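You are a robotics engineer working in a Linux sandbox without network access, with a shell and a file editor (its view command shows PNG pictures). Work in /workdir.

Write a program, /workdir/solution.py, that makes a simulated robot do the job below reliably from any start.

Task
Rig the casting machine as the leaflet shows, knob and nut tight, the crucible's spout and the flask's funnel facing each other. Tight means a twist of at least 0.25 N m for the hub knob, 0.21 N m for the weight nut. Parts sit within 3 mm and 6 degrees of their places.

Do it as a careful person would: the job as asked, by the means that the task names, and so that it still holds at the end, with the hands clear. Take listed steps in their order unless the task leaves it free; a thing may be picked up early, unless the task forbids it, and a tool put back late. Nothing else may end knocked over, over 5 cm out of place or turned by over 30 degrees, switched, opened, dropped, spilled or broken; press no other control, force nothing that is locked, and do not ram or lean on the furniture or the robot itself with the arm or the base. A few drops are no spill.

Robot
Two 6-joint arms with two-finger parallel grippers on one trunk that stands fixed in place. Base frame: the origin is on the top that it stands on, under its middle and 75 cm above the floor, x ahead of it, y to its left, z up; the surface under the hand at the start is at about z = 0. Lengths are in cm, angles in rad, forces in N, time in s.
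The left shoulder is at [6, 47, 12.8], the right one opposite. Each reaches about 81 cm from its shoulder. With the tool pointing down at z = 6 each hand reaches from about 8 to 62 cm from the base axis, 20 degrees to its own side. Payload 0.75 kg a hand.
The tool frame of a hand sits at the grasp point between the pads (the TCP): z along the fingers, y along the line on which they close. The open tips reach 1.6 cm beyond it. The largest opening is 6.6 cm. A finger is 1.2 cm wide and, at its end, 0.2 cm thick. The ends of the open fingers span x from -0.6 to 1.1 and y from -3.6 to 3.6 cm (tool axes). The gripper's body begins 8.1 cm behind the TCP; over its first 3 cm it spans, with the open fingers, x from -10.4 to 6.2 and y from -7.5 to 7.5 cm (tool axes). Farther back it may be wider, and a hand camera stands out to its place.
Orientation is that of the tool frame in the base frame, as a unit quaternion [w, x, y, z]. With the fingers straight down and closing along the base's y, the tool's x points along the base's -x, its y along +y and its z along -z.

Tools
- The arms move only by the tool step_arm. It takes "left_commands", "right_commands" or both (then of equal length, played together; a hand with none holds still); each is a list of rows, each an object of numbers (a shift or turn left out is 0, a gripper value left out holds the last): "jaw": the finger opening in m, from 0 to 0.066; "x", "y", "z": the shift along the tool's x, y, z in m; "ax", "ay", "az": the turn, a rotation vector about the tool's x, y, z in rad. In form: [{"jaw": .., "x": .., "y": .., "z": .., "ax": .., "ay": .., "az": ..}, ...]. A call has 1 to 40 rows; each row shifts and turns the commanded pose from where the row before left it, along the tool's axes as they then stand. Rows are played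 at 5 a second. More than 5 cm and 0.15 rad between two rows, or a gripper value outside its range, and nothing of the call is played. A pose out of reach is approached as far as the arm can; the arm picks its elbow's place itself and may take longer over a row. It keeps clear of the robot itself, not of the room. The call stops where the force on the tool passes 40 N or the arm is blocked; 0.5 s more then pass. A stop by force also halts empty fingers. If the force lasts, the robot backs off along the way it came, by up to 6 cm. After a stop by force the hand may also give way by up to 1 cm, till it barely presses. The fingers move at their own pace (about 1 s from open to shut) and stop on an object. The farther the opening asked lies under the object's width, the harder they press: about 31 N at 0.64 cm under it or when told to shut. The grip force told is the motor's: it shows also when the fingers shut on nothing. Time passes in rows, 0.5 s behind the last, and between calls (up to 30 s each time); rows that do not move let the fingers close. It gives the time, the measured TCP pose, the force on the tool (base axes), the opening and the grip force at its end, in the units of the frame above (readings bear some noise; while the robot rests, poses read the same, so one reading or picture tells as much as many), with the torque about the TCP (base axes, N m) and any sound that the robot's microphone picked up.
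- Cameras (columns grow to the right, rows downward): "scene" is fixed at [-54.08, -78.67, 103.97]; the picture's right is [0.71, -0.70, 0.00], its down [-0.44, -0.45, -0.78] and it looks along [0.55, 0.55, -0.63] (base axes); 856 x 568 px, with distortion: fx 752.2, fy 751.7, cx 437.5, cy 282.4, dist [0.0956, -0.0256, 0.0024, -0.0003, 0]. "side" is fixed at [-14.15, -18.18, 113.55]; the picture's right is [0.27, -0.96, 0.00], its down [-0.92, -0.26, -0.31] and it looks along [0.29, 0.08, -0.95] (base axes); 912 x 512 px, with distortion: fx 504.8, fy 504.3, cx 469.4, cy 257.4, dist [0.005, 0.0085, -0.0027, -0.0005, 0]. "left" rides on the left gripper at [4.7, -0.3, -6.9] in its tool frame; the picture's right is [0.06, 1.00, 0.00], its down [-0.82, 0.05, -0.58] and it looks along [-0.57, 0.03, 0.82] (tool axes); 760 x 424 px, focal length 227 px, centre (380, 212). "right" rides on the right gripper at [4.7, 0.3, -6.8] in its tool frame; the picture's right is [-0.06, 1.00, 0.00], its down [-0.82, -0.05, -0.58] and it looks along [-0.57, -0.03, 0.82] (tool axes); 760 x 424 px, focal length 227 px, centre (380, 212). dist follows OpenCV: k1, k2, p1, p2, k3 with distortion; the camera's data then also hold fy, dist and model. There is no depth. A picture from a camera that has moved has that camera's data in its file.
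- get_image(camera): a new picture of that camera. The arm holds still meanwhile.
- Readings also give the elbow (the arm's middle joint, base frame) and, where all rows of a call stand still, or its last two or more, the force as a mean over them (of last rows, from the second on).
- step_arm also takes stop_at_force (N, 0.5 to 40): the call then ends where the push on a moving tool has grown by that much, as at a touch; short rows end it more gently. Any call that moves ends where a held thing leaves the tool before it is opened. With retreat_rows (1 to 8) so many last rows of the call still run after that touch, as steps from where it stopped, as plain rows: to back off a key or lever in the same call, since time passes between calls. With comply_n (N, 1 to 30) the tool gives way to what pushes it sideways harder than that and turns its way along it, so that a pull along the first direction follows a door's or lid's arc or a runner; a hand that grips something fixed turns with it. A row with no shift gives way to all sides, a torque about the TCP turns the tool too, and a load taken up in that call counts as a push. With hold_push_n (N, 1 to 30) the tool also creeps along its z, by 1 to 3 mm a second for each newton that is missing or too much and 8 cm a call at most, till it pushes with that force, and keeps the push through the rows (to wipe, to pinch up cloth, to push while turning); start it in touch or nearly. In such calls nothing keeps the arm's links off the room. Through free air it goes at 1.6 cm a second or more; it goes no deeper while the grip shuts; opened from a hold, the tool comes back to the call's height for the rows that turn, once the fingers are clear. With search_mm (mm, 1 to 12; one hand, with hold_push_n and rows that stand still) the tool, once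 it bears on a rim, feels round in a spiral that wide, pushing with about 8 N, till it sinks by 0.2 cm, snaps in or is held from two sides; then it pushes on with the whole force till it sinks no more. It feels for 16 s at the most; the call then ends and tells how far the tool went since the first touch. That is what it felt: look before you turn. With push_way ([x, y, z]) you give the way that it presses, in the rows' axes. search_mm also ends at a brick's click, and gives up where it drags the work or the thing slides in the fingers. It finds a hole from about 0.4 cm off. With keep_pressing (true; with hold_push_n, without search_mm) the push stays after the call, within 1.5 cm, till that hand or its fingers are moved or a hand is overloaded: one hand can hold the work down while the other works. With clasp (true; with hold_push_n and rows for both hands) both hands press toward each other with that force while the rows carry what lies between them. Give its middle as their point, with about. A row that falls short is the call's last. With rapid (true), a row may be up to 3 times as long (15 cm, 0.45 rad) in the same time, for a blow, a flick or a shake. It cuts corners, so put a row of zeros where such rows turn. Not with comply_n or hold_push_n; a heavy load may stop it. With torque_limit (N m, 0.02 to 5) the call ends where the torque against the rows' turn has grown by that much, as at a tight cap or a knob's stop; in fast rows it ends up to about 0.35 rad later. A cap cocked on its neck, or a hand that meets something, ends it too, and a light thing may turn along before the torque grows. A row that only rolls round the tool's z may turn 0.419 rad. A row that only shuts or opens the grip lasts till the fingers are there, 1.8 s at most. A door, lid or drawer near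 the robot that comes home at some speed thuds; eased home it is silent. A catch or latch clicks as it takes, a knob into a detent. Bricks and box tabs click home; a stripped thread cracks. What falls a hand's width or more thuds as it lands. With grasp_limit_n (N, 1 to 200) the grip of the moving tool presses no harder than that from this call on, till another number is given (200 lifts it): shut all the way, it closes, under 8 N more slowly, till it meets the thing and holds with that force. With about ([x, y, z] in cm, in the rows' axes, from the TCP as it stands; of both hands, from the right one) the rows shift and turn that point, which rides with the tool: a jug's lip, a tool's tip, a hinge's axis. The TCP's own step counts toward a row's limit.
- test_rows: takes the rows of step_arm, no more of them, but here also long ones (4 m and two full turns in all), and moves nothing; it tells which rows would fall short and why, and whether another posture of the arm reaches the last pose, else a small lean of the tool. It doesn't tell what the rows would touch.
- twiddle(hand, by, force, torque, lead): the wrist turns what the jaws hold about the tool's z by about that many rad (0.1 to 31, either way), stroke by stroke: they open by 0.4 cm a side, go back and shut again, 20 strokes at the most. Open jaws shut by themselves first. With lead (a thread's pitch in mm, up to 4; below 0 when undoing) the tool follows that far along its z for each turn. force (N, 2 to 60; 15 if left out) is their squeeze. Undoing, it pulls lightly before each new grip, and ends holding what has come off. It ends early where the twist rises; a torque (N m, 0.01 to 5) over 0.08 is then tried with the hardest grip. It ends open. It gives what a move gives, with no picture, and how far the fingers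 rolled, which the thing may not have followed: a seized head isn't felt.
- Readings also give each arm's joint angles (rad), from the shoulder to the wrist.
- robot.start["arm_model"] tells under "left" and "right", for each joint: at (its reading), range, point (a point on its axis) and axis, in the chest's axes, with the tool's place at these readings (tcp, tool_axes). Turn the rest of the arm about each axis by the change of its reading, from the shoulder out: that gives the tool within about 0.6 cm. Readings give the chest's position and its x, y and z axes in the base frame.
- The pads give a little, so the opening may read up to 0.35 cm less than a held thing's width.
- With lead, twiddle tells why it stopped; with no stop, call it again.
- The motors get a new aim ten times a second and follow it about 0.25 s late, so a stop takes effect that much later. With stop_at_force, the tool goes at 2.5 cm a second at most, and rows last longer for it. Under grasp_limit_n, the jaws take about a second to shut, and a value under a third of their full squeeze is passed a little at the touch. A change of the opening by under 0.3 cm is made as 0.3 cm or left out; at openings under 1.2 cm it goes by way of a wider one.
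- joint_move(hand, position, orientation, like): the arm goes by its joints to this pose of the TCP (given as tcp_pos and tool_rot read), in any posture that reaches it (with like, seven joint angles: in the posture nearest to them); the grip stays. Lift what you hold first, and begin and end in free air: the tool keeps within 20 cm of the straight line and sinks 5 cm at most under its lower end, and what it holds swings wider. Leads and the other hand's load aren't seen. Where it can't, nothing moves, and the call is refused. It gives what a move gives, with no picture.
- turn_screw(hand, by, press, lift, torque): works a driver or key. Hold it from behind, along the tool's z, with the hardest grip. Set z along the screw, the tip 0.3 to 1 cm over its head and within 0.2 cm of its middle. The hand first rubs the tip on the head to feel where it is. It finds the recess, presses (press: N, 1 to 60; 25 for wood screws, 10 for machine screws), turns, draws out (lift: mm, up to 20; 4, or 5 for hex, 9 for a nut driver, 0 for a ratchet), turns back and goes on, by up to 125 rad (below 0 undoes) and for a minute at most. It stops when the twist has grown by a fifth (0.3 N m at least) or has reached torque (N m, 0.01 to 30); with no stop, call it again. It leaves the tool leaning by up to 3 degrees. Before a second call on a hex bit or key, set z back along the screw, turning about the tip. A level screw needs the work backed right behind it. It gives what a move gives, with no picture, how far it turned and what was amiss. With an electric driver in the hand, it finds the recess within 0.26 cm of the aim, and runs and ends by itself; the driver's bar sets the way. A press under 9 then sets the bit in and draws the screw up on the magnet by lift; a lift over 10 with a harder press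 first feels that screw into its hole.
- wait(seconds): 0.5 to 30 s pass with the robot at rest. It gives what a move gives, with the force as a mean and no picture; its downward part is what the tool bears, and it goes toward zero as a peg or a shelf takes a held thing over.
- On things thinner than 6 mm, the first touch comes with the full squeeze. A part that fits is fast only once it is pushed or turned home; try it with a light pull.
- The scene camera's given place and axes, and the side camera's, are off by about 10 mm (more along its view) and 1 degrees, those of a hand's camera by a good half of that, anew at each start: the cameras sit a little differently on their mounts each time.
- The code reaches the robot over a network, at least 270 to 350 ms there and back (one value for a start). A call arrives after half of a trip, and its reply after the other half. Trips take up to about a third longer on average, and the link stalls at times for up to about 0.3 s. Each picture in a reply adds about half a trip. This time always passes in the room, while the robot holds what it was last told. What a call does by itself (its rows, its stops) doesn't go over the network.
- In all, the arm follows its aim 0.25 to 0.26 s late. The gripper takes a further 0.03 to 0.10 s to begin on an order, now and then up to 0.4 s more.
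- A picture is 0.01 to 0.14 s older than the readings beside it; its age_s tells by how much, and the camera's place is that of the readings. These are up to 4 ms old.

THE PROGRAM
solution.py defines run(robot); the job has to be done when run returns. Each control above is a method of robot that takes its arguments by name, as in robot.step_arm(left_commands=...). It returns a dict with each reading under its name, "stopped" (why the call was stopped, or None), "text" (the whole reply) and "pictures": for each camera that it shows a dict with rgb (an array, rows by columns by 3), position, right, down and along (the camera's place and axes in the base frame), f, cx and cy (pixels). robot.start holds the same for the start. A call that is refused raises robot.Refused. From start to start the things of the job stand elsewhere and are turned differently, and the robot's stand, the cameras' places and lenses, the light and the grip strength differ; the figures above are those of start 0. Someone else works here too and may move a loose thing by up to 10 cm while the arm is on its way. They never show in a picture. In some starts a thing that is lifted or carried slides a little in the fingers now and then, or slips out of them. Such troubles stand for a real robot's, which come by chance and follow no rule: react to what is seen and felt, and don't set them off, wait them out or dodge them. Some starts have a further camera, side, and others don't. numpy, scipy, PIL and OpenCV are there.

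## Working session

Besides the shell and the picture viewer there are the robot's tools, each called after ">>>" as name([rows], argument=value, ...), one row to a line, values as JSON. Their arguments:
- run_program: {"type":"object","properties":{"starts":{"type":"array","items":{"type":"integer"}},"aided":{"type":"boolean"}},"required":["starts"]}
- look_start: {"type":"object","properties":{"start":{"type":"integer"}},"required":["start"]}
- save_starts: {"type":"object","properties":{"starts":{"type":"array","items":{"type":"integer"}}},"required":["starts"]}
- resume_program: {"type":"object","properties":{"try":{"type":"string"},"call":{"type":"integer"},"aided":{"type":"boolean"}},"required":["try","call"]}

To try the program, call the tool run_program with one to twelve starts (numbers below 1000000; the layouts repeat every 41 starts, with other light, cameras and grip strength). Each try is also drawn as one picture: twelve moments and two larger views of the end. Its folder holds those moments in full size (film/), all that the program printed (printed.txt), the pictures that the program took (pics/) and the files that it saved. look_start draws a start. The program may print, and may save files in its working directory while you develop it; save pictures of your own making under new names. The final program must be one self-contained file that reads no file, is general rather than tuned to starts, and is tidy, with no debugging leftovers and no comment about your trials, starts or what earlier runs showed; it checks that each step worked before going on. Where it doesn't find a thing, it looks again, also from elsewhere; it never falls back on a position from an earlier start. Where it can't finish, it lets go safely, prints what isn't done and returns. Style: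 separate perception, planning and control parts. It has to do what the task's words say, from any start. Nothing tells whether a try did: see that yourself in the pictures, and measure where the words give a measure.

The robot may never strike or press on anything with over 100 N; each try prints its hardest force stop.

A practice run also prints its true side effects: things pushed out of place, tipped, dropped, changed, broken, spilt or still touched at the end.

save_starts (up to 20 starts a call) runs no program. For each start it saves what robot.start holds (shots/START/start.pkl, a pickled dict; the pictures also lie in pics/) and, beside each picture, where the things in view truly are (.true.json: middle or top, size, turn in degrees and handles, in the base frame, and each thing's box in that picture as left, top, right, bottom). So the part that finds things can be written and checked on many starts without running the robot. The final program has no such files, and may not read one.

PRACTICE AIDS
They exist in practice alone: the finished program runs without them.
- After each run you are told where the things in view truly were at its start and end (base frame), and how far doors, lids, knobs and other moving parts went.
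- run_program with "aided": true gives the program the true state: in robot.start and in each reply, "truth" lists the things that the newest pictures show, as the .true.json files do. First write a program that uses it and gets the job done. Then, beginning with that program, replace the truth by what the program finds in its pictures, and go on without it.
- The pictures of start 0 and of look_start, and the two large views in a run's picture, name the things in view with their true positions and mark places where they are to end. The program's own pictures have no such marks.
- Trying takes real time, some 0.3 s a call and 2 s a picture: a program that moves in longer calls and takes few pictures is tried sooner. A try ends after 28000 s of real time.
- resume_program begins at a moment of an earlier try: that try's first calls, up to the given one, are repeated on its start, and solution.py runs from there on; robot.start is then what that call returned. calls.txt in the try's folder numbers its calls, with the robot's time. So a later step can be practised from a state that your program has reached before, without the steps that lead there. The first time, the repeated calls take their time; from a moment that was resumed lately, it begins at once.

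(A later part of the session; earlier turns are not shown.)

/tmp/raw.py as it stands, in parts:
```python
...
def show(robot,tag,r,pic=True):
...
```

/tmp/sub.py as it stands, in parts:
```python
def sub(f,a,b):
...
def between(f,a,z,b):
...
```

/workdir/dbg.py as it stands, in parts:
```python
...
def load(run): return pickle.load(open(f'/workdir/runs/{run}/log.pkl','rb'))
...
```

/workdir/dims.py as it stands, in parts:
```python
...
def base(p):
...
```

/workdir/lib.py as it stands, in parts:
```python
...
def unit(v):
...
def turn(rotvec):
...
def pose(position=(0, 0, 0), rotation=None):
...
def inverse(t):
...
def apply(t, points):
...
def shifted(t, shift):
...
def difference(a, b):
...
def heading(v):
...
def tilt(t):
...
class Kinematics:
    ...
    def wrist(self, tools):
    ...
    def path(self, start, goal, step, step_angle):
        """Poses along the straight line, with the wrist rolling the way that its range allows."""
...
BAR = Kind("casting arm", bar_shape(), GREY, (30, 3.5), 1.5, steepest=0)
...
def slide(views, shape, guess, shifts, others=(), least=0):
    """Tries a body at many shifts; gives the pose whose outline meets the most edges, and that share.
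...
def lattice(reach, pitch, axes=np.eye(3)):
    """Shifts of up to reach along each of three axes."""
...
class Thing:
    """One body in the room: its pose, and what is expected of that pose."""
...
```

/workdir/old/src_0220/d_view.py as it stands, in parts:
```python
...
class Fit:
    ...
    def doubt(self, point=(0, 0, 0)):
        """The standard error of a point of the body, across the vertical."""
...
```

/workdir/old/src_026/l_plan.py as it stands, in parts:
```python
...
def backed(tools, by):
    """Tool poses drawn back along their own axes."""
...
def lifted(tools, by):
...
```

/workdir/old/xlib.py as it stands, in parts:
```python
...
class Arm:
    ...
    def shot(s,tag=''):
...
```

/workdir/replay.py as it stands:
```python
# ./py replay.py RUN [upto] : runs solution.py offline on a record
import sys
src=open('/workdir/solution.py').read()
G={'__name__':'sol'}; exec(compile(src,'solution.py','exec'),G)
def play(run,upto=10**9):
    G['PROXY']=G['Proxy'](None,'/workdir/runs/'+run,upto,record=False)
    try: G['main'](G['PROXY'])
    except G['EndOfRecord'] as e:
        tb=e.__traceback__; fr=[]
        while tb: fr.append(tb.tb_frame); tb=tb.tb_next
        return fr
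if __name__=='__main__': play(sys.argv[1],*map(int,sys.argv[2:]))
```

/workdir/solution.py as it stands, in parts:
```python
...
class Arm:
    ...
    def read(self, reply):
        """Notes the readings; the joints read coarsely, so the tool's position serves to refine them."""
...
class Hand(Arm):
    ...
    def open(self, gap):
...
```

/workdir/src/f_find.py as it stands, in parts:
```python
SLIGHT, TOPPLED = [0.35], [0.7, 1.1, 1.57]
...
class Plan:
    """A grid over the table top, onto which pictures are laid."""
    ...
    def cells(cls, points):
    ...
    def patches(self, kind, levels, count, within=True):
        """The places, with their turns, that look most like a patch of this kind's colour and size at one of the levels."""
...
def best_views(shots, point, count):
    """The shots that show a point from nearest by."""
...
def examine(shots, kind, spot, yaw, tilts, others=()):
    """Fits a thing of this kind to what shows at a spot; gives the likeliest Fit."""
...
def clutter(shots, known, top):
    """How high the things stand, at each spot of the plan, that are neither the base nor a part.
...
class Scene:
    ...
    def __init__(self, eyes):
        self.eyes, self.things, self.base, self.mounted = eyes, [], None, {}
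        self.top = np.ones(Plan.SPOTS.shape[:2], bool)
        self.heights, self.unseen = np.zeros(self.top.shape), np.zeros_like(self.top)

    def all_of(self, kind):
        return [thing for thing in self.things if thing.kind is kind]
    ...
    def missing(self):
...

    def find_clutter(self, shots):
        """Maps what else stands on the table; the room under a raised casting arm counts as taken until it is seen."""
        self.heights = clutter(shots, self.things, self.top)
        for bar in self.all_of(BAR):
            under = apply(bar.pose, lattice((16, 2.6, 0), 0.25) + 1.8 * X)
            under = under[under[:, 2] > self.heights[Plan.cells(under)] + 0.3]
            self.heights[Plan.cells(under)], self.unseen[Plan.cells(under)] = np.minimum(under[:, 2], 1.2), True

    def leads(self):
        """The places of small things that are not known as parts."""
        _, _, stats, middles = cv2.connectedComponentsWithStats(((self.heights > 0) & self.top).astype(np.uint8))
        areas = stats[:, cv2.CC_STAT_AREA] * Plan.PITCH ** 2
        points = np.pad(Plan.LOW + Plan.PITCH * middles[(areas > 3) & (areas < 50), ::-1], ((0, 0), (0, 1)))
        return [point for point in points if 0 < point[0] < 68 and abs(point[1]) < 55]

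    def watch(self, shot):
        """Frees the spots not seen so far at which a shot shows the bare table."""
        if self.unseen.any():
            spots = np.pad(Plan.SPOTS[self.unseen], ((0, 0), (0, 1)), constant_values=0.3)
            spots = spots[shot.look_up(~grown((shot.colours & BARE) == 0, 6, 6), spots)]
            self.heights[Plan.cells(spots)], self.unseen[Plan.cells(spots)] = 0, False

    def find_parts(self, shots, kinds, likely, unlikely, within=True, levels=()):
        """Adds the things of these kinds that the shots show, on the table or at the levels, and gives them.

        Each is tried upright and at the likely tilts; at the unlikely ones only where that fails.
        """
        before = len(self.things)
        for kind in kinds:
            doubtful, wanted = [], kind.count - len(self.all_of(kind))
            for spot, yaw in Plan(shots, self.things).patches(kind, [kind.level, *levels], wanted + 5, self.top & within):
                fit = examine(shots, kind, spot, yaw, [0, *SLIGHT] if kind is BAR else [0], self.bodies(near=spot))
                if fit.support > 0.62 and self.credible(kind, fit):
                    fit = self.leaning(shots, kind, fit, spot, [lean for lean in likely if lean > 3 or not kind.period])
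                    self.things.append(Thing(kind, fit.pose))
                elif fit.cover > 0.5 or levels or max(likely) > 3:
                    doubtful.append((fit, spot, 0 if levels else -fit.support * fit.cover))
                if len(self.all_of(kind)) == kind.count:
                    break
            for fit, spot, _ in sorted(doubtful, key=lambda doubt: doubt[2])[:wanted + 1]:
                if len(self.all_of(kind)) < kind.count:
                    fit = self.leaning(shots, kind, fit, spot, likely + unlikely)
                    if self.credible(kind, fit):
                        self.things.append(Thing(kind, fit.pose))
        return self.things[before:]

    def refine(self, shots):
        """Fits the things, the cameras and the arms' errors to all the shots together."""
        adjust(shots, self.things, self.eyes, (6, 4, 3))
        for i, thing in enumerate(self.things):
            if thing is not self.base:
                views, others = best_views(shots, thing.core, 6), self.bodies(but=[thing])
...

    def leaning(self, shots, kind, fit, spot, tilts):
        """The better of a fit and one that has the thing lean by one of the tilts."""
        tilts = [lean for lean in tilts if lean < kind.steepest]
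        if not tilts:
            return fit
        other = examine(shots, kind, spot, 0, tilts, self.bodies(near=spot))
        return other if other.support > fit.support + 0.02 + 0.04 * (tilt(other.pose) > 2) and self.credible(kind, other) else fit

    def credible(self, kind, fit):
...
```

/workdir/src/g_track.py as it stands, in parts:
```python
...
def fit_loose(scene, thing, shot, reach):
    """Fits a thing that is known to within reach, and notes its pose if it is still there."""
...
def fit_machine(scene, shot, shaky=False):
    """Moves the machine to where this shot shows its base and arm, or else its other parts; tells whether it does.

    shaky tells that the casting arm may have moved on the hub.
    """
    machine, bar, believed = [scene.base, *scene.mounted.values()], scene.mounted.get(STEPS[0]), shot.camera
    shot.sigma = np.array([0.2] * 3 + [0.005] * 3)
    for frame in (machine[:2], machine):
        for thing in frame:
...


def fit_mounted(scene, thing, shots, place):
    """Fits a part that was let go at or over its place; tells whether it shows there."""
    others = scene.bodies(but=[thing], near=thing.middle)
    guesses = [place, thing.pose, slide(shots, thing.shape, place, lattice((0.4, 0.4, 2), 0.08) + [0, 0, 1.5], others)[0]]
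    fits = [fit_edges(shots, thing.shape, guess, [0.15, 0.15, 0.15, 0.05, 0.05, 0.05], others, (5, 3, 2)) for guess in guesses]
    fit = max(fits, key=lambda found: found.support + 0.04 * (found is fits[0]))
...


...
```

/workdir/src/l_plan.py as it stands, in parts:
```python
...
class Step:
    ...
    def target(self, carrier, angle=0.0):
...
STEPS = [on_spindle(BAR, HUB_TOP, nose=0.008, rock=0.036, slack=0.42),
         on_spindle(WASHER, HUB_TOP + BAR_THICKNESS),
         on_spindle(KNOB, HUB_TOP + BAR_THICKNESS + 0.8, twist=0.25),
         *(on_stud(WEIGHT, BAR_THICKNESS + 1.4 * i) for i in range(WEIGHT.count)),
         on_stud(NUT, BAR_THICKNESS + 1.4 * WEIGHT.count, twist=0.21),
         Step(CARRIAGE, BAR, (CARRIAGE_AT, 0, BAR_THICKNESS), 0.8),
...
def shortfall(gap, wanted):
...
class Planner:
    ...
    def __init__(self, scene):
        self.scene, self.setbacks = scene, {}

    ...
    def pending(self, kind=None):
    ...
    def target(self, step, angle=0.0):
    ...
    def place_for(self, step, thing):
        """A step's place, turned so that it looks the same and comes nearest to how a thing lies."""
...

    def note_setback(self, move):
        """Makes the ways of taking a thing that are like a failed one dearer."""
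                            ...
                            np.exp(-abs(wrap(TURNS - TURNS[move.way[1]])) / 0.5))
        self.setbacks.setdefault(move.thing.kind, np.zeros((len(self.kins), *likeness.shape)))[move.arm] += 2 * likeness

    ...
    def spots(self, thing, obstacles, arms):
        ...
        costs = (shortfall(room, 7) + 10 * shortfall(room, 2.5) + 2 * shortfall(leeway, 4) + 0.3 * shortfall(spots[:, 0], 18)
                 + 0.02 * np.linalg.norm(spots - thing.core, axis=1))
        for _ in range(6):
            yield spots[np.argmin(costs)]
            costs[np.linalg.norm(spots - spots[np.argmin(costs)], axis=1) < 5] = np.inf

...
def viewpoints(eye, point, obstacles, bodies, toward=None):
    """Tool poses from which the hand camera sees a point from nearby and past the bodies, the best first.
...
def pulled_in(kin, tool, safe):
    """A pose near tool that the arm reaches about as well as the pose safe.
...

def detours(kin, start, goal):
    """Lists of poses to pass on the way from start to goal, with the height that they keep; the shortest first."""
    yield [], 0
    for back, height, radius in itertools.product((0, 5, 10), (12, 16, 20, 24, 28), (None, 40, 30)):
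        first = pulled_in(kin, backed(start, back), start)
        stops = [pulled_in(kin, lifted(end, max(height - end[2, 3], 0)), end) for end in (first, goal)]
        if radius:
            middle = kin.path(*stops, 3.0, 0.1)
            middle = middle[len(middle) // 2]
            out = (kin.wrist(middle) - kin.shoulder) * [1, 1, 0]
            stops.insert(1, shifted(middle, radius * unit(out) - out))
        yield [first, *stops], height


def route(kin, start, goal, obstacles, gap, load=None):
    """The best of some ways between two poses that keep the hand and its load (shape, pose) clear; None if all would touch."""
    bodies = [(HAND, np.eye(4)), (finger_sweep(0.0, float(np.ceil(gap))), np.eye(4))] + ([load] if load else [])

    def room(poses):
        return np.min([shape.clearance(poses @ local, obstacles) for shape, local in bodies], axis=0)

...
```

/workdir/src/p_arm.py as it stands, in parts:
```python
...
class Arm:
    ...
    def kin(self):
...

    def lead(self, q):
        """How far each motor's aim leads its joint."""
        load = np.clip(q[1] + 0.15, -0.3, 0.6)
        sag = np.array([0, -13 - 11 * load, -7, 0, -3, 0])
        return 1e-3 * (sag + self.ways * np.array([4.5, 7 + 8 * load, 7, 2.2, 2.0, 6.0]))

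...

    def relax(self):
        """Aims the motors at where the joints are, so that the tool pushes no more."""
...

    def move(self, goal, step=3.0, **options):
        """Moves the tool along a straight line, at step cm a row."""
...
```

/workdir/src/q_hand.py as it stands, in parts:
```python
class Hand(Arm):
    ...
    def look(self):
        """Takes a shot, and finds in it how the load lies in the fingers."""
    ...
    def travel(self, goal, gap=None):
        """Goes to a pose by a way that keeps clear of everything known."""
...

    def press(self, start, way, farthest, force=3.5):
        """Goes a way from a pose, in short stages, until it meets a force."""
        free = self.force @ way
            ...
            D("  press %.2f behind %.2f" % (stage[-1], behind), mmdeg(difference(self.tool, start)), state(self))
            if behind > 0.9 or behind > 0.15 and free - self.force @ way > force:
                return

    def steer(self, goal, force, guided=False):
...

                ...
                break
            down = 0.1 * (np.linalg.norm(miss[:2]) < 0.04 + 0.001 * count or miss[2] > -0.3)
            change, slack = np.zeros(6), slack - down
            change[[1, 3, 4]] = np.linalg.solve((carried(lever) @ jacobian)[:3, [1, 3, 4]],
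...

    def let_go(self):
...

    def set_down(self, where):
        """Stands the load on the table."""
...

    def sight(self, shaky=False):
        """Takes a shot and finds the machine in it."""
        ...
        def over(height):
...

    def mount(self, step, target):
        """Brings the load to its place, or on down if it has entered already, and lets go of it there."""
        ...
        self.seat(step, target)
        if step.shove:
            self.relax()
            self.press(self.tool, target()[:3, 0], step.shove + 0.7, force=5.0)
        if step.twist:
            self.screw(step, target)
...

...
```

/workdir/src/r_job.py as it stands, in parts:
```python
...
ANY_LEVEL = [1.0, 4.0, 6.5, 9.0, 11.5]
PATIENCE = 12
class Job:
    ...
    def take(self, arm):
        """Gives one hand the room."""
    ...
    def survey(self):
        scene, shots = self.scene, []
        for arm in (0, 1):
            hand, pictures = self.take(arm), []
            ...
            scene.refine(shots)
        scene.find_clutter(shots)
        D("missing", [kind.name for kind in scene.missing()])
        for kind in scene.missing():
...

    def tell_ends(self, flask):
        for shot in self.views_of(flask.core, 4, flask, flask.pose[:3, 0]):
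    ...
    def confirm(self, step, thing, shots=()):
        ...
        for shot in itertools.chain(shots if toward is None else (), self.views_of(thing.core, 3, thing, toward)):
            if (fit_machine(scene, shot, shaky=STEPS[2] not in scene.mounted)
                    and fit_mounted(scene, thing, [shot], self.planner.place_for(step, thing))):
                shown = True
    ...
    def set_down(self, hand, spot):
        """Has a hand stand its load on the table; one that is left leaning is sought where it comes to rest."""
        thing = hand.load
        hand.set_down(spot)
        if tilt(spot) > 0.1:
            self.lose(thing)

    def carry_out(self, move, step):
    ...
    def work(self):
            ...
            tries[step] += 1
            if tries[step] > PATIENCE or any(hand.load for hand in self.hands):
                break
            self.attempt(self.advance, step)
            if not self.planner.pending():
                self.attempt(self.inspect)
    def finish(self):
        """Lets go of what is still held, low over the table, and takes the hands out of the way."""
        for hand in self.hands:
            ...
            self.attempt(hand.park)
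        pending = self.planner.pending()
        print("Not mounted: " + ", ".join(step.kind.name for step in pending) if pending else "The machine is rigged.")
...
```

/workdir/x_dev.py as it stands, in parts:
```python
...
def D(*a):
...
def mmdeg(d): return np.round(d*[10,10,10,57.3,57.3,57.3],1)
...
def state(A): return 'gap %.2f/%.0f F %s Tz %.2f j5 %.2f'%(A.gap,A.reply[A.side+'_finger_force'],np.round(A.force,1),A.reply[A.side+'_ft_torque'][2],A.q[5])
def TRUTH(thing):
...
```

```bash
cd /workdir && cat > /tmp/e.py <<'E'
from sub import *
# --- clamped bar
sub('g_track.py','''    shaky tells that the casting arm may have moved on the hub.
    """
    machine, bar, believed = [scene.base, *scene.mounted.values()], scene.mounted.get(STEPS[0]), shot.camera
''','''    shaky tells that the casting arm may have moved on the hub; once the knob clamps it, it lies flat there.
    """
    machine, bar, believed = [scene.base, *scene.mounted.values()], scene.mounted.get(STEPS[0]), shot.camera
    if any(step.twist for step in scene.mounted):
        bar.pose, shaky = STEPS[0].target(scene.base.pose, heading((inverse(scene.base.pose) @ bar.pose)[:3, 0])), False
''')
sub('r_job.py','fit_machine(scene, shot, shaky=STEPS[2] not in scene.mounted)\n                    and fit_mounted(scene, thing, [shot], self.planner.place_for(step, thing))):','fit_machine(scene, shot, shaky=True) and fit_mounted(scene, thing, [shot], self.planner.place_for(step, thing)):')
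sub('r_job.py','if (fit_machine(scene, shot, shaky=True)','if fit_machine(scene, shot, shaky=True)')
sub('g_track.py','''    guesses = [place, thing.pose, slide(shots, thing.shape, place, lattice((0.4, 0.4, 2), 0.08) + [0, 0, 1.5], others)[0]]
''','''    guesses = [place, thing.pose, slide(shots, thing.shape, place, lattice((0.4, 0.4, 2), 0.08) + [0, 0, 1.5], others)[0],
               slide(shots, thing.shape, shifted(place, (thing.pose - place)[:3, 3]), lattice(1.0, 0.1), others)[0]]
''')
# --- aims
sub('p_arm.py','''    def lead(self, q):
        """How far each motor's aim leads its joint."""''','''    def lead(self, q, ways=None):
        """How far each motor's aim leads its joint, if that last turned a way (1 or -1)."""''')
sub('p_arm.py','sag + self.ways * np.array','sag + (self.ways if ways is None else ways) * np.array')
sub('p_arm.py','''    def relax(self):''','''    def trim(self):
        """In free air, no aim lies farther from its joint than friction explains."""
        self.aim = np.clip(self.aim, *(self.q + self.lead(self.q, way) for way in (-1.4, 1.4)))

    def relax(self):''')
sub('q_hand.py','''                break
            down = 0.1 *''','''                break
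            if miss[2] < -0.55:
                self.trim()
            down = 0.1 *''')
# --- shove by eye
sub('q_hand.py','''    def press(self, start, way, farthest, force=3.5):
        """Goes a way from a pose, in short stages, until it meets a force."""''','''    def press(self, start, way, farthest, force=3.5, least=-np.inf):
        """Goes a way from a pose, in short stages, until it meets a force; short of least, it takes a much larger one."""''')
sub('q_hand.py','if behind > 0.9 or behind > 0.15 and free - self.force @ way > force:','if behind > 0.9 or 0.15 < behind < stage[-1] - least and free - self.force @ way > force:')
sub('q_hand.py','''        if step.shove:
            self.relax()
            self.press(self.tool, target()[:3, 0], step.shove + 0.7, force=5.0)
''','''        if step.shove:
            self.shove(target)
''')
sub('q_hand.py','''    def mount(self, step, target):''','''    def shove(self, target):
        """Slides the load along its place's x axis until it is home."""
        for attempt in range(3):
            way = target()[:3, 0]
            left = max((target() - self.load.pose)[:3, 3] @ way, 0)
            D("shove", mmdeg(difference(self.load.pose, target())), state(self))
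            if attempt and left < 0.15:
                return
            self.relax()
            self.press(self.tool, way, left + 0.7, force=5.0, least=left - 0.15)
            self.sight()

    def mount(self, step, target):''')
sub('q_hand.py','''    def set_down(self, where):''','''    def abandon(self):
        """Lowers the load onto whatever is under it, and lets go."""
        with contextlib.suppress(Trouble):
            self.press(self.tool, -Z, self.tool[2, 3])
        with contextlib.suppress(Trouble):
            self.let_go()

    def set_down(self, where):''')
# --- routes
between('l_plan.py','def detours(','def route(','''def detours(kin, start, goal):
    """Lists of poses to pass on the way from start to goal, with the height that they keep; the shortest first.

    The wider ones pass a stop at a radius from the shoulder, after one share of the way and another share of the turn.
    """
    yield [], 0
    plain = itertools.product((0, 5, 10), (12, 16, 20, 24, 28), (None, 40, 30), [0.5], [0.5])
    for back, height, radius, gone, turned in [*plain, *itertools.product([0], (16, 24), (42, 32), (0, 0.5, 1), (0, 0.5, 1))]:
        first = pulled_in(kin, backed(start, back), start)
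        stops = [pulled_in(kin, lifted(end, max(height - end[2, 3], 0)), end) for end in (first, goal)]
        if radius:
            line = [stops[0], *kin.path(*stops, 3.0, 0.1)]
            middle = pose(line[round(gone * (len(line) - 1))][:3, 3], line[round(turned * (len(line) - 1))][:3, :3])
            out = (kin.wrist(middle) - kin.shoulder) * [1, 1, 0]
            stops.insert(1, shifted(middle, radius * unit(out) - out))
        yield [first, *stops], height


''')
sub('l_plan.py','self.scene, self.setbacks = scene, {}','self.scene, self.setbacks, self.shunned = scene, {}, []')
sub('l_plan.py','[move.arm] += 2 * likeness','[move.arm] += 3 * likeness')
sub('l_plan.py','''                 + 0.02 * np.linalg.norm(spots - thing.core, axis=1))
''','''                 + 0.02 * np.linalg.norm(spots - thing.core, axis=1)
                 + sum(shortfall(np.linalg.norm(spots - spot, axis=1), 12) for spot in self.shunned))
''')
sub('r_job.py','''        thing = hand.load
        hand.set_down(spot)
''','''        thing = hand.load
        self.planner.shunned.append(spot[:3, 3])
        hand.set_down(spot)
        self.planner.shunned.pop()
''')
sub('r_job.py','''            if tries[step] > PATIENCE or any(hand.load for hand in self.hands):
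                break
            self.attempt(self.advance, step)
''','''            if tries[step] > PATIENCE:
                break
            self.attempt(self.advance, step)
            for hand in self.hands:
                if hand.load:
                    hand.abandon()
''')
between('r_job.py','''        """Lets go of what is still held''','''        pending = self''','''        """Lets go of what is still held, and takes the hands out of the way."""
        for hand in self.hands:
            if hand.load:
                hand.abandon()
            self.attempt(hand.park)
''')
# --- search
sub('f_find.py','''        self.heights, self.unseen = np.zeros(self.top.shape), np.zeros_like(self.top)
''','''        self.heights, self.unseen = np.zeros(self.top.shape), np.zeros_like(self.top)
        self.survey, self.surveyed, self.glimpses = [], [], collections.defaultdict(list)
''')
between('f_find.py','    def find_clutter(','            under = apply(','''    def find_clutter(self, found):
        """Maps what else the survey's shots show on the table, now that more things are found.

        The room under a raised casting arm counts as taken until it is seen.
        """
        self.surveyed += map(copy.copy, found)
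        self.heights = np.where(self.unseen, self.heights, clutter(self.survey, self.surveyed, self.top))
        for bar in (thing for thing in found if thing.kind is BAR):
''')
between('f_find.py','    def leads(self):','    def watch(','''    def leads(self):
        """The places of small things that are not known as parts."""
        _, _, stats, middles = cv2.connectedComponentsWithStats(((self.heights > 0) & self.top).astype(np.uint8))
        areas = stats[:, cv2.CC_STAT_AREA] * Plan.PITCH ** 2
        return np.pad(Plan.LOW + Plan.PITCH * middles[(areas > 3) & (areas < 50), ::-1], ((0, 0), (0, 1)), constant_values=3)

''')
between('f_find.py','    def find_parts(','    def refine(','''    def find_parts(self, shots, kinds, likely, unlikely, within=True, levels=(), hunches=()):
        """Adds the things of these kinds that the shots show, and gives them; notes those that they only seem to show.

        Each is sought at the hunches (place, turn), and on the table or at the levels. It is tried
        upright and at the likely tilts; at the unlikely ones only where that fails.
        """
        before = len(self.things)
        for kind in kinds:
            doubtful, wanted = [], kind.count - len(self.all_of(kind))
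            plan = Plan(shots, [thing for thing in self.things if not levels or thing.kind.colour == kind.colour])
            for spot, yaw in itertools.chain(hunches, plan.patches(kind, [kind.level, *levels], wanted + 5, self.top & within)):
                fit = examine(shots, kind, spot, yaw, [0, *SLIGHT] if kind is BAR else [0], self.bodies(near=spot))
                if fit.support > 0.62 and self.credible(kind, fit):
                    fit = self.leaning(shots, kind, fit, spot, [lean for lean in likely if lean > 3 or not kind.period])
                    self.things.append(Thing(kind, fit.pose))
                elif fit.cover > 0.5 or levels or max(likely) > 3:
                    doubtful.append((fit, spot, 0 if levels else -fit.support * fit.cover))
                if len(self.all_of(kind)) == kind.count:
                    break
            for fit, spot, _ in sorted(doubtful, key=lambda doubt: doubt[2])[:wanted + 1 + len(hunches)]:
                if len(self.all_of(kind)) < kind.count:
                    fit = self.leaning(shots, kind, fit, spot, likely + unlikely)
                    if self.credible(kind, fit):
                        self.things.append(Thing(kind, fit.pose))
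            if len(self.all_of(kind)) == kind.count:
                self.glimpses[kind].clear()
        return self.things[before:]

''')
sub('f_find.py','''        other = examine(shots, kind, spot, 0, tilts, self.bodies(near=spot))
''','''        other = examine(shots, kind, spot, 0, tilts, self.bodies(near=spot))
        self.glimpses[kind] += [(seen.support * seen.cover, apply(seen.pose, kind.core)) for seen in (fit, other)]
''')
sub('f_find.py','''        tilts = [lean for lean in tilts if lean < kind.steepest]
        if not tilts:
            return fit
        other = examine(shots, kind, spot, 0, tilts, self.bodies(near=spot))
''','''        tilts = [lean for lean in tilts if lean < kind.steepest]
        other = examine(shots, kind, spot, 0, tilts, self.bodies(near=spot)) if tilts else fit
''')
sub('f_find.py','"""The better of a fit and one that has the thing lean by one of the tilts."""','"""The better of a fit and one that has the thing lean by one of the tilts; both are noted as glimpses."""')
sub('l_plan.py','''    def note_setback(''','''    def search_points(self, kind, around):
        """Where to look for a thing, one point after the other: around a point first, if one is given, and then all over.

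        What is glimpsed meanwhile is followed up at once.
        """
        def worth_a_look(point):
            return (0 < point[0] < 68 and abs(point[1]) < 55 and all(np.linalg.norm(point - other) > 2.5 for other in visited)
                    and all(np.linalg.norm(point - thing.core) > 1.5 for thing in self.scene.things))

        grid, visited = [np.array([x, y, 6.0]) for x in (16, 35, 54) for y in (-36, -12, 12, 36)], []
        if around is None:
            sweep = [*filter(worth_a_look, self.scene.leads()), *grid]
        else:
            sweep = [np.r_[around[:2], 6], *sorted(grid, key=lambda point: np.linalg.norm(point - around))]
        for point in sweep:
            for _ in range(2):
                glimpses = [glimpse for glimpse in self.scene.glimpses[kind] if glimpse[0] > 0.27 and worth_a_look(glimpse[1])]
                if glimpses:
                    visited.append(max(glimpses, key=lambda glimpse: glimpse[0])[1])
                    yield visited[-1]
            yield point

    def note_setback(''')
between('r_job.py','        scene.find_clutter(shots)\n        D("missing"','    def tell_ends(','''        scene.find_clutter(scene.things)
        D("missing", [kind.name for kind in scene.missing()])
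        for kind in scene.missing():
            self.attempt(self.search, kind)

    def views_of(self, point, count, thing=None, toward=None):
        """Takes shots of a point, or of a thing there, from several sides; those that were tried lately come last."""
        def vantage(tool):
            return np.r_[(tool @ hand.eye.mount)[:3, 3], point]

        obstacles, bodies, taken = self.scene.obstacles(), self.scene.bodies([thing]), []
        options = [viewpoints(hand.eye, point, obstacles, bodies, toward) for hand in self.hands]
        arm = max((0, 1), key=lambda i: min(len(options[i]), 60) + 5 * (not self.hands[i].parked))
        hand = self.take(arm)
        for tool in sorted(options[arm], key=lambda tool: any(np.linalg.norm(vantage(tool) - old) < 3 for old in self.vantages)):
            if len(taken) < count and all(np.linalg.norm(vantage(tool) - other) > 7 for other in taken):
                taken.append(vantage(tool))
                self.vantages.append(vantage(tool))
                hand.travel(tool, hand.OPEN)
                yield hand.look()

    def search(self, kind, around=None):
        """Looks for a missing thing from nearby, until it is found and shows from other sides too."""
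        scene, shots = self.scene, []
        place = self.planner.target(self.planner.pending(kind)[0])
        hunches = [(apply(place, kind.core) + 1.2 * Z, heading(place[:3, 0]))]
        for point in self.planner.search_points(kind, around):
            shots = shots[-9:] + list(self.views_of(point + 4 * Z * (kind is BAR), 3))
            near, within = best_views(shots, point, 5), np.linalg.norm(Plan.SPOTS - point[:2], axis=2) < 25
            for levels in ((), ANY_LEVEL) if near else ():
                found = scene.find_parts(near, [kind], SLIGHT + [np.pi], TOPPLED + [2.0, 2.5], within, levels,
                                         hunches if levels and within[Plan.cells(place[:3, 3])] else ())
                found = list(filter(self.verify, found))
                D("search", kind.name, point, [(thing.pose[:3, 3], "%.2f" % tilt(thing.pose), TRUTH(thing)) for thing in found])
                if found:
                    return scene.find_clutter(found)

    def verify(self, thing):
        """Whether a thing shows from most sides where it is believed to be; it is forgotten if not."""
        votes = [fit_loose(self.scene, thing, shot, 0.8) for shot in self.views_of(thing.core, 3, thing)]
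        shown = 2 * sum(votes) > len(votes)
        if not shown:
            self.scene.things.remove(thing)
        return shown

''')
sub('r_job.py','scene, shots = self.scene, []\n        for arm in (0, 1):','scene, shots = self.scene, self.scene.survey\n        for arm in (0, 1):')
E
./py /tmp/e.py && python3 build.py x_dev.py && grep -n "find_clutter" -r src *.py | grep -v -E "^(lib|solution).py"
```

```text
src/f_find.py:230:    def find_clutter(self, found):
src/r_job.py:45:        scene.find_clutter(scene.things)
src/r_job.py:80:                    return scene.find_clutter(found)
```

```bash
cd /workdir; python3 -m pyflakes solution.py 2>/dev/null | head; cat > /tmp/q.py <<'E'
import sys; sys.argv=['x']
exec(open('/workdir/replay.py').read().split("if __name__")[0])
play('031_start16',66)
E
./py /tmp/q.py | tail -8 | cut -c1-200
```

```text
[54] route 0.00 18 [46.53 14.3   9.27]
[56]   loose casting arm sup 0.88 cov 1.00 n 298 [-1.7 -0.2 -0.2 -0.2  0.8 -0.2]
[58]   loose casting arm sup 0.85 cov 1.00 n 299 [ 0.1  0.1 -0.2  0.  -0.   0. ]
[59] at grasp [ 0.5 -0.1 -0.8 -0.1  0.   0.2] gap 4.81/0 F [-2.4  1.8  0.1] Tz -0.01 j5 -1.11
[60] closed gap 3.63/33 F [-2.5  2.   0.3] Tz 0.06 j5 -1.12
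[62]   held sup 0.82 n 281 [ 0.7  0.1  0.2 -2.  -0.7  1.1] moved 0.65 n 275 [-1.8  0.6  2.4 -5.5 -0.6  2.9]
[62] route 1.99 30 [57.23 44.1   4.33]
REPLAY MISMATCH 64 step_arm get_image
```

>>> run_program(starts=[6,16,17,19,20,21,22,23], aided=true)

```text
start 6: the program ran to its end; ended at 2307 s after 974 calls; force stops 0; side effects: none; picture: runs/032_start6/film.png
truly, at the start (base frame, cm): casting arm middle [21.3, 1.3, 4.5], turned 54.0 degrees; thick washer middle [37.2, 14.9, 0.9], turned 18.0 degrees; counterweight middle [47.4, 13.4, 0.7], turned 24.0 degrees; counterweight middle [33.7, 21.8, 0.7], turned 169.0 degrees; counterweight middle [45.1, 22.6, 0.7], turned -80.0 degrees; stop rod middle [42.9, 41.8, 6.0], turned -81.0 degrees; flask cradle middle [11.8, -24.4, 1.4], turned -107.0 degrees; plaster flask middle [40.2, -30.2, 2.5], turned 47.0 degrees; crucible carriage middle [45.2, -13.5, 0.9], turned 15.0 degrees; crucible middle [25.6, -33.7, 1.9], turned 163.0 degrees; hub knob middle [10.0, 34.2, 1.1], turned -150.0 degrees; weight nut middle [19.7, 41.2, 1.3], turned -94.0 degrees; stepped stick middle [37.0, -46.5, 8.0], turned -90.0 degrees; flask chock middle [34.5, -18.0, 1.2], turned -90.0 degrees; arm rest middle [22.4, 5.0, 0.6], turned -95.0 degrees; end knob middle [29.5, -46.5, 2.0], turned -90.0 degrees
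truly, at the end (base frame, cm): casting arm middle [37.5, 4.7, 9.9], turned -89.0 degrees; thick washer middle [37.5, 6.5, 7.8], turned -24.0 degrees; counterweight middle [37.4, 18.0, 9.5], turned -83.0 degrees; counterweight middle [37.4, 18.1, 10.9], turned -107.0 degrees; counterweight middle [37.4, 18.1, 8.1], turned 28.0 degrees; stop rod middle [33.9, 1.3, 5.8], turned -117.0 degrees; flask cradle middle [37.7, -7.6, 8.8], turned -90.0 degrees; plaster flask middle [37.7, -7.7, 11.0], turned -90.0 degrees; crucible carriage middle [37.6, -0.6, 8.3], turned -89.0 degrees; crucible middle [37.6, -1.3, 10.1], turned -89.0 degrees; hub knob middle [37.5, 6.5, 9.3], turned 18.0 degrees; weight nut middle [37.3, 18.0, 12.4], turned 82.0 degrees; stepped stick middle [37.0, -46.5, 8.0], turned -90.0 degrees; end knob middle [29.5, -46.5, 2.0], turned -90.0 degrees; stick board middle [33.5, -46.5, 1.0], turned -90.0 degrees; weight board middle [33.5, 36.7, 1.5], turned -81.0 degrees
Trouble: the fingers do not get down to the weight nut
Trouble: the fingers do not get down to the weight nut
Trouble: the fingers do not get down to the weight nut
Trouble: the right arm was held up (stopped in row 7 (right hand): the held thing left the tool; the commanded pose is now the measured one)
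The machine is rigged.
calls 974 cpu 88 MB 266

start 16: the program ran to its end; ended at 2621 s after 1061 calls; force stops 0; side effects: none; picture: runs/032_start16/film.png
truly, at the start (base frame, cm): casting arm middle [47.2, 9.6, 4.0], turned 99.0 degrees; thick washer middle [15.7, -3.6, 0.4], turned 99.0 degrees; counterweight middle [36.9, 42.6, 0.7], turned 177.0 degrees; counterweight middle [31.6, 18.5, 0.7], turned 169.0 degrees; counterweight middle [23.9, 18.3, 1.5], turned 128.0 degrees; stop rod middle [45.5, 37.0, 6.0], turned -90.0 degrees; flask cradle middle [32.1, -5.2, 1.4], turned 169.0 degrees; plaster flask middle [44.6, -12.7, 2.5], turned 26.0 degrees; crucible carriage middle [19.7, -35.0, 0.9], turned -123.0 degrees; crucible middle [15.9, -23.0, 1.9], turned -153.0 degrees; hub knob middle [30.0, 50.0, 1.1], turned -36.0 degrees; weight nut middle [58.9, 32.4, 0.8], turned 5.0 degrees; arm rest middle [23.0, 6.5, 0.6], turned -90.0 degrees; flask chock middle [34.5, -18.0, 1.2], turned -90.0 degrees; weight board middle [35.5, 33.5, 1.5], turned -90.0 degrees; casting machine leaflet middle [61.9, 6.5, 13.3], turned -90.0 degrees
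truly, at the end (base frame, cm): casting arm middle [37.6, 4.7, 9.9], turned -90.0 degrees; thick washer middle [37.5, 6.5, 7.8], turned 22.0 degrees; counterweight middle [37.5, 17.9, 9.5], turned 175.0 degrees; counterweight middle [37.5, 17.9, 10.9], turned -147.0 degrees; counterweight middle [37.5, 18.0, 8.1], turned -33.0 degrees; stop rod middle [33.9, 1.3, 5.8], turned -109.0 degrees; flask cradle middle [37.6, -7.7, 8.7], turned 90.0 degrees; plaster flask middle [37.6, -7.9, 11.0], turned -90.0 degrees; crucible carriage middle [37.6, -0.7, 8.3], turned 90.0 degrees; crucible middle [37.6, -1.4, 10.1], turned -89.0 degrees; hub knob middle [37.5, 6.5, 9.3], turned 7.0 degrees; weight nut middle [37.4, 18.0, 12.4], turned -72.0 degrees; stepped stick middle [37.0, -46.5, 8.0], turned -90.0 degrees; end knob middle [29.5, -46.5, 2.0], turned -90.0 degrees; stick board middle [33.5, -46.5, 1.0], turned -90.0 degrees; weight board middle [35.2, 33.7, 1.5], turned -90.0 degrees
Trouble: the left arm was held up (stopped in row 25 (left hand): the held thing left the tool; the commanded pose is now the measured one)
Trouble: the left arm was held up (stopped in row 12 (left hand): the held thing left the tool; the commanded pose is now the measured one)
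Trouble: the left arm was held up (stopped in row 8 (left hand): the held thing left the tool; the commanded pose is now the measured one)
Trouble: the left arm was held up (stopped in row 36 (left hand): the held thing left the tool; the commanded pose is now the measured one)
Trouble: the right arm was held up (stopped in row 6 (right hand): the held thing left the tool; the commanded pose is now the measured one)
Trouble: the right arm was held up (stopped in row 4 (right hand): the held thing left the tool; the commanded pose is now the measured one)
The machine is rigged.
calls 1061 cpu 111 MB 278

start 17: the program ran to its end; ended at 2505 s after 1036 calls; force stops 1, the hardest at 40 N; side effects: none; picture: runs/032_start17/film.png
truly, at the start (base frame, cm): casting arm middle [23.6, 8.6, 4.7], turned -98.0 degrees; thick washer middle [42.7, 52.8, 0.4], turned -128.0 degrees; counterweight middle [7.4, 19.6, 0.7], turned -141.0 degrees; counterweight middle [25.6, 29.3, 0.7], turned -92.0 degrees; counterweight middle [37.1, 23.1, 0.7], turned 107.0 degrees; stop rod middle [40.5, 42.0, 6.0], turned -90.0 degrees; flask cradle middle [22.1, -22.7, 1.4], turned 140.0 degrees; plaster flask middle [11.5, -19.2, 2.5], turned 63.0 degrees; crucible carriage middle [38.3, -5.3, 0.9], turned -155.0 degrees; crucible middle [32.9, -24.2, 1.9], turned -61.0 degrees; hub knob middle [4.9, 28.0, 1.1], turned 17.0 degrees; weight nut middle [52.9, 39.5, 0.8], turned -144.0 degrees; flask chock middle [29.5, -13.0, 1.2], turned -90.0 degrees; casting machine leaflet middle [54.7, 9.8, 13.3], turned -91.0 degrees; arm rest middle [18.0, 11.5, 0.6], turned -90.0 degrees; stepped stick middle [32.0, -41.5, 8.0], turned -90.0 degrees
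truly, at the end (base frame, cm): casting arm middle [32.5, 9.7, 9.9], turned -90.0 degrees; thick washer middle [32.6, 11.5, 7.8], turned -83.0 degrees; counterweight middle [32.5, 22.9, 10.9], turned 129.0 degrees; counterweight middle [32.5, 23.0, 8.1], turned 69.0 degrees; counterweight middle [32.6, 23.0, 9.5], turned 26.0 degrees; stop rod middle [28.9, 6.3, 5.8], turned -119.0 degrees; flask cradle middle [32.6, -2.7, 8.7], turned 90.0 degrees; plaster flask middle [32.6, -2.9, 11.0], turned -90.0 degrees; crucible carriage middle [32.5, 4.3, 8.3], turned -90.0 degrees; crucible middle [32.5, 3.6, 10.1], turned -90.0 degrees; hub knob middle [32.5, 11.5, 9.3], turned 158.0 degrees; weight nut middle [32.5, 23.0, 12.4], turned 50.0 degrees; stepped stick middle [32.0, -41.5, 8.0], turned -90.0 degrees; end knob middle [24.5, -41.5, 2.0], turned -90.0 degrees; stick board middle [28.5, -41.5, 1.0], turned -90.0 degrees; weight board middle [30.5, 38.5, 1.5], turned -90.0 degrees
Trouble: the left arm was held up (stopped in row 24 (left hand): the held thing left the tool; the commanded pose is now the measured one)
Trouble: the hub knob does not show in the fingers
The machine is rigged.
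calls 1036 cpu 99 MB 322

start 19: the program ran to its end; ended at 2048 s after 888 calls; force stops 0; side effects: none; picture: runs/032_start19/film.png
truly, at the start (base frame, cm): casting arm middle [16.4, 11.3, 4.7], turned -73.0 degrees; thick washer middle [19.5, 48.4, 0.4], turned 156.0 degrees; counterweight middle [38.2, 52.0, 1.7], turned -168.0 degrees; counterweight middle [30.4, 30.0, 0.7], turned -86.0 degrees; counterweight middle [46.9, 45.5, 1.7], turned -102.0 degrees; stop rod middle [45.7, 52.1, 6.0], turned -80.0 degrees; flask cradle middle [44.2, -4.3, 1.4], turned -174.0 degrees; plaster flask middle [34.5, -17.4, 2.5], turned -24.0 degrees; crucible carriage middle [18.2, -18.5, 0.9], turned 160.0 degrees; crucible middle [21.5, -27.1, 1.9], turned 144.0 degrees; hub knob middle [39.1, 26.5, 1.1], turned 155.0 degrees; weight nut middle [47.1, 31.2, 0.8], turned 120.0 degrees; flask chock middle [34.5, -8.0, 1.2], turned -90.0 degrees; arm rest middle [16.0, 24.2, 0.6], turned -91.0 degrees; casting machine leaflet middle [61.5, 15.1, 13.3], turned -92.0 degrees; stepped stick middle [37.0, -36.5, 8.0], turned -90.0 degrees
truly, at the end (base frame, cm): casting arm middle [37.5, 14.7, 9.9], turned -90.0 degrees; thick washer middle [37.5, 16.6, 7.8], turned 132.0 degrees; counterweight middle [37.6, 27.9, 10.9], turned -56.0 degrees; counterweight middle [37.7, 27.9, 9.5], turned -37.0 degrees; counterweight middle [37.7, 28.0, 8.1], turned -70.0 degrees; stop rod middle [33.9, 11.3, 5.8], turned -111.0 degrees; flask cradle middle [37.4, 2.3, 8.8], turned 90.0 degrees; plaster flask middle [37.4, 2.3, 11.0], turned -90.0 degrees; crucible carriage middle [37.5, 9.3, 8.3], turned -91.0 degrees; crucible middle [37.5, 8.6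, 10.1], turned -90.0 degrees; hub knob middle [37.5, 16.5, 9.3], turned 115.0 degrees; weight nut middle [37.6, 28.0, 12.4], turned -41.0 degrees; stepped stick middle [37.0, -36.5, 8.0], turned -90.0 degrees; end knob middle [29.5, -36.5, 2.0], turned -90.0 degrees; weight board middle [36.4, 46.8, 1.5], turned -80.0 degrees; stick board middle [33.5, -36.5, 1.0], turned -90.0 degrees
The machine is rigged.
calls 888 cpu 68 MB 263

start 20: the program ran to its end; ended at 2140 s after 931 calls; force stops 0; side effects: none; picture: runs/032_start20/film.png
truly, at the start (base frame, cm): casting arm middle [15.0, -4.3, 4.7], turned -80.0 degrees; thick washer middle [53.2, 26.6, 0.4], turned -49.0 degrees; counterweight middle [31.3, 22.6, 1.7], turned 95.0 degrees; counterweight middle [37.6, 38.6, 0.7], turned -70.0 degrees; counterweight middle [40.8, 12.4, 0.7], turned 158.0 degrees; stop rod middle [40.5, 32.0, 6.0], turned -90.0 degrees; flask cradle middle [35.1, -36.2, 1.4], turned -126.0 degrees; plaster flask middle [38.2, -21.5, 2.5], turned 131.0 degrees; crucible carriage middle [32.8, -12.0, 0.9], turned -27.0 degrees; crucible middle [8.4, -27.5, 1.9], turned -124.0 degrees; hub knob middle [30.1, 14.4, 1.1], turned -33.0 degrees; weight nut middle [41.8, 5.2, 0.8], turned -173.0 degrees; flask chock middle [29.5, -23.0, 1.2], turned -90.0 degrees; stepped stick middle [32.0, -51.5, 8.0], turned -90.0 degrees; arm rest middle [16.3, -7.6, 0.6], turned -104.0 degrees; casting machine leaflet middle [56.5, 0.5, 13.3], turned -89.0 degrees
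truly, at the end (base frame, cm): casting arm middle [32.5, -0.3, 9.9], turned -90.0 degrees; thick washer middle [32.5, 1.5, 7.8], turned -58.0 degrees; counterweight middle [32.6, 13.0, 9.5], turned 114.0 degrees; counterweight middle [32.7, 13.0, 8.1], turned 132.0 degrees; counterweight middle [32.6, 13.0, 10.9], turned 83.0 degrees; stop rod middle [28.9, -3.7, 5.8], turned -100.0 degrees; flask cradle middle [32.5, -12.6, 8.7], turned 90.0 degrees; plaster flask middle [32.5, -12.9, 11.0], turned -90.0 degrees; crucible carriage middle [32.5, -5.7, 8.3], turned 90.0 degrees; crucible middle [32.5, -6.4, 10.1], turned -90.0 degrees; hub knob middle [32.5, 1.5, 9.3], turned 178.0 degrees; weight nut middle [32.6, 13.0, 12.4], turned -14.0 degrees; stepped stick middle [32.0, -51.5, 8.0], turned -90.0 degrees; end knob middle [24.5, -51.5, 2.0], turned -90.0 degrees; stick board middle [28.5, -51.5, 1.0], turned -90.0 degrees; weight board middle [30.4, 28.5, 1.5], turned -90.0 degrees
The machine is rigged.
calls 931 cpu 67 MB 260

start 21: the program ran to its end; ended at 2557 s after 1076 calls; force stops 0; side effects: none; picture: runs/032_start21/film.png
truly, at the start (base frame, cm): casting arm middle [13.1, 1.8, 3.7], turned 76.0 degrees; thick washer middle [25.7, 21.7, 0.4], turned 108.0 degrees; counterweight middle [41.7, 23.3, 0.7], turned 147.0 degrees; counterweight middle [35.9, 41.2, 1.7], turned -29.0 degrees; counterweight middle [44.6, -2.0, 0.7], turned 160.0 degrees; stop rod middle [43.9, 38.6, 6.0], turned -103.0 degrees; flask cradle middle [39.8, -33.8, 1.4], turned 12.0 degrees; plaster flask middle [29.2, -32.1, 2.5], turned 115.0 degrees; crucible carriage middle [26.1, -18.4, 0.9], turned 136.0 degrees; crucible middle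 [35.6, -8.8, 1.9], turned 47.0 degrees; hub knob middle [54.8, 35.7, 1.1], turned 171.0 degrees; weight nut middle [32.4, 13.1, 1.2], turned -102.0 degrees; flask chock middle [34.5, -18.0, 1.2], turned -90.0 degrees; arm rest middle [23.0, 6.5, 0.6], turned -90.0 degrees; weight board middle [33.3, 37.5, 1.5], turned -103.0 degrees; casting machine leaflet middle [61.9, 6.5, 13.3], turned -90.0 degrees
truly, at the end (base frame, cm): casting arm middle [37.5, 4.7, 9.9], turned -90.0 degrees; thick washer middle [37.5, 6.5, 7.8], turned -85.0 degrees; counterweight middle [37.6, 18.0, 10.9], turned 130.0 degrees; counterweight middle [37.6, 18.0, 8.1], turned -131.0 degrees; counterweight middle [37.6, 18.1, 9.5], turned 68.0 degrees; stop rod middle [33.9, 1.3, 5.8], turned -134.0 degrees; flask cradle middle [37.4, -7.7, 8.7], turned 89.0 degrees; plaster flask middle [37.4, -7.9, 11.0], turned -91.0 degrees; crucible carriage middle [37.5, -0.7, 8.3], turned -90.0 degrees; crucible middle [37.5, -1.3, 10.1], turned -91.0 degrees; hub knob middle [37.5, 6.5, 9.3], turned 78.0 degrees; weight nut middle [37.6, 18.0, 12.4], turned 178.0 degrees; stepped stick middle [37.0, -46.5, 8.0], turned -90.0 degrees; end knob middle [29.5, -46.5, 2.0], turned -90.0 degrees; stick board middle [33.5, -46.5, 1.0], turned -90.0 degrees; weight board middle [33.3, 37.4, 1.5], turned -104.0 degrees
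Trouble: the left arm was held up (stopped in row 18 (left hand): the held thing left the tool; the commanded pose is now the measured one)
Trouble: the left arm was held up (stopped in row 5 (left hand): the held thing left the tool; the commanded pose is now the measured one)
Trouble: the left arm was held up (stopped in row 9 (left hand): the held thing left the tool; the commanded pose is now the measured one)
Trouble: the left arm was held up (stopped in row 37 (left hand): the held thing left the tool; the commanded pose is now the measured one)
The machine is rigged.
calls 1076 cpu 115 MB 289

start 22: the program ran to its end; ended at 5982 s after 1673 calls; force stops 0; side effects: none; picture: runs/032_start22/film.png
truly, at the start (base frame, cm): casting arm middle [24.3, 2.8, 4.9], turned 76.0 degrees; thick washer middle [-1.4, 22.4, 0.4], turned -120.0 degrees; counterweight middle [25.5, 37.9, 1.7], turned -5.0 degrees; counterweight middle [21.3, 23.3, 1.7], turned 5.0 degrees; counterweight middle [42.5, 0.8, 0.7], turned -60.0 degrees; stop rod middle [39.1, 39.5, 6.0], turned -72.0 degrees; flask cradle middle [38.3, -11.5, 1.4], turned -45.0 degrees; plaster flask middle [44.9, 10.1, 2.5], turned -103.0 degrees; crucible carriage middle [12.8, -27.9, 0.9], turned -26.0 degrees; crucible middle [36.1, -35.2, 1.9], turned -99.0 degrees; hub knob middle [41.7, 33.5, 2.1], turned 62.0 degrees; weight nut middle [24.7, 46.8, 0.8], turned 5.0 degrees; flask chock middle [29.5, -18.0, 1.2], turned -90.0 degrees; arm rest middle [21.5, 7.3, 0.6], turned -79.0 degrees; casting machine leaflet middle [56.9, 6.5, 13.3], turned -90.0 degrees; stepped stick middle [32.0, -46.5, 8.0], turned -90.0 degrees
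truly, at the end (base frame, cm): casting arm middle [32.5, 4.5, 10.0], turned -90.0 degrees; thick washer middle [-2.8, 21.9, 0.4], turned -117.0 degrees; counterweight middle [25.5, 37.9, 1.7], turned -5.0 degrees; counterweight middle [21.3, 23.3, 1.7], turned 5.0 degrees; counterweight middle [42.5, 0.8, 0.7], turned -60.0 degrees; stop rod middle [39.1, 39.5, 6.0], turned -72.0 degrees; flask cradle middle [38.3, -11.5, 1.4], turned -45.0 degrees; plaster flask middle [44.9, 10.1, 2.5], turned -103.0 degrees; crucible carriage middle [12.8, -27.9, 0.9], turned -26.0 degrees; crucible middle [47.8, -30.5, 1.9], turned -3.0 degrees; hub knob middle [41.7, 33.5, 2.1], turned 62.0 degrees; weight nut middle [24.7, 46.8, 0.8], turned 5.0 degrees; stepped stick middle [32.0, -46.5, 8.0], turned -90.0 degrees; end knob middle [24.5, -46.5, 2.0], turned -90.0 degrees; stick board middle [28.5, -46.5, 1.0], turned -90.0 degrees; weight board middle [30.7, 33.0, 1.5], turned -72.0 degrees
Trouble: the fingers do not hold the washer squarely
Not mounted: washer, hub knob, weight, weight, weight, weight nut, carriage, cradle, flask, crucible, stop rod
calls 1673 cpu 451 MB 329

start 23: the program ran to its end; ended at 1984 s after 876 calls; force stops 0; side effects: none; picture: runs/032_start23/film.png
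truly, at the start (base frame, cm): casting arm middle [29.0, -3.5, 4.7], turned 75.0 degrees; thick washer middle [22.9, 31.8, 0.4], turned -99.0 degrees; counterweight middle [46.0, 0.7, 1.1], turned 72.0 degrees; counterweight middle [10.3, 11.7, 0.7], turned 32.0 degrees; counterweight middle [45.2, 37.1, 0.7], turned -83.0 degrees; stop rod middle [45.5, 27.0, 6.0], turned -90.0 degrees; flask cradle middle [20.6, -33.6, 1.4], turned -39.0 degrees; plaster flask middle [16.9, -25.4, 2.5], turned 94.0 degrees; crucible carriage middle [45.5, -22.2, 0.9], turned 98.0 degrees; crucible middle [36.9, -46.4, 1.9], turned -70.0 degrees; hub knob middle [58.9, 27.2, 1.1], turned 87.0 degrees; weight nut middle [14.5, 23.1, 0.8], turned -156.0 degrees; flask chock middle [34.5, -28.0, 1.2], turned -90.0 degrees; stepped stick middle [37.0, -56.5, 8.0], turned -90.0 degrees; end knob middle [29.5, -56.5, 2.0], turned -90.0 degrees; stick board middle [33.5, -56.5, 1.0], turned -90.0 degrees
truly, at the end (base frame, cm): casting arm middle [37.5, -5.3, 9.9], turned -90.0 degrees; thick washer middle [37.5, -3.4, 7.8], turned 21.0 degrees; counterweight middle [37.5, 8.0, 10.9], turned 81.0 degrees; counterweight middle [37.4, 8.0, 9.5], turned 127.0 degrees; counterweight middle [37.4, 8.0, 8.1], turned 157.0 degrees; stop rod middle [33.9, -8.7, 5.8], turned -31.0 degrees; flask cradle middle [37.6, -17.6, 8.8], turned -90.0 degrees; plaster flask middle [37.6, -17.9, 11.0], turned -90.0 degrees; crucible carriage middle [37.6, -10.6, 8.3], turned -91.0 degrees; crucible middle [37.5, -11.3, 10.3], turned -90.0 degrees; hub knob middle [37.5, -3.5, 9.3], turned -60.0 degrees; weight nut middle [37.4, 8.0, 12.4], turned 150.0 degrees; stepped stick middle [37.0, -56.5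, 8.0], turned -90.0 degrees; end knob middle [29.5, -56.5, 2.0], turned -90.0 degrees; stick board middle [33.5, -56.5, 1.0], turned -90.0 degrees; flask chock middle [34.5, -28.0, 1.2], turned -90.0 degrees
The machine is rigged.
calls 876 cpu 62 MB 263
```

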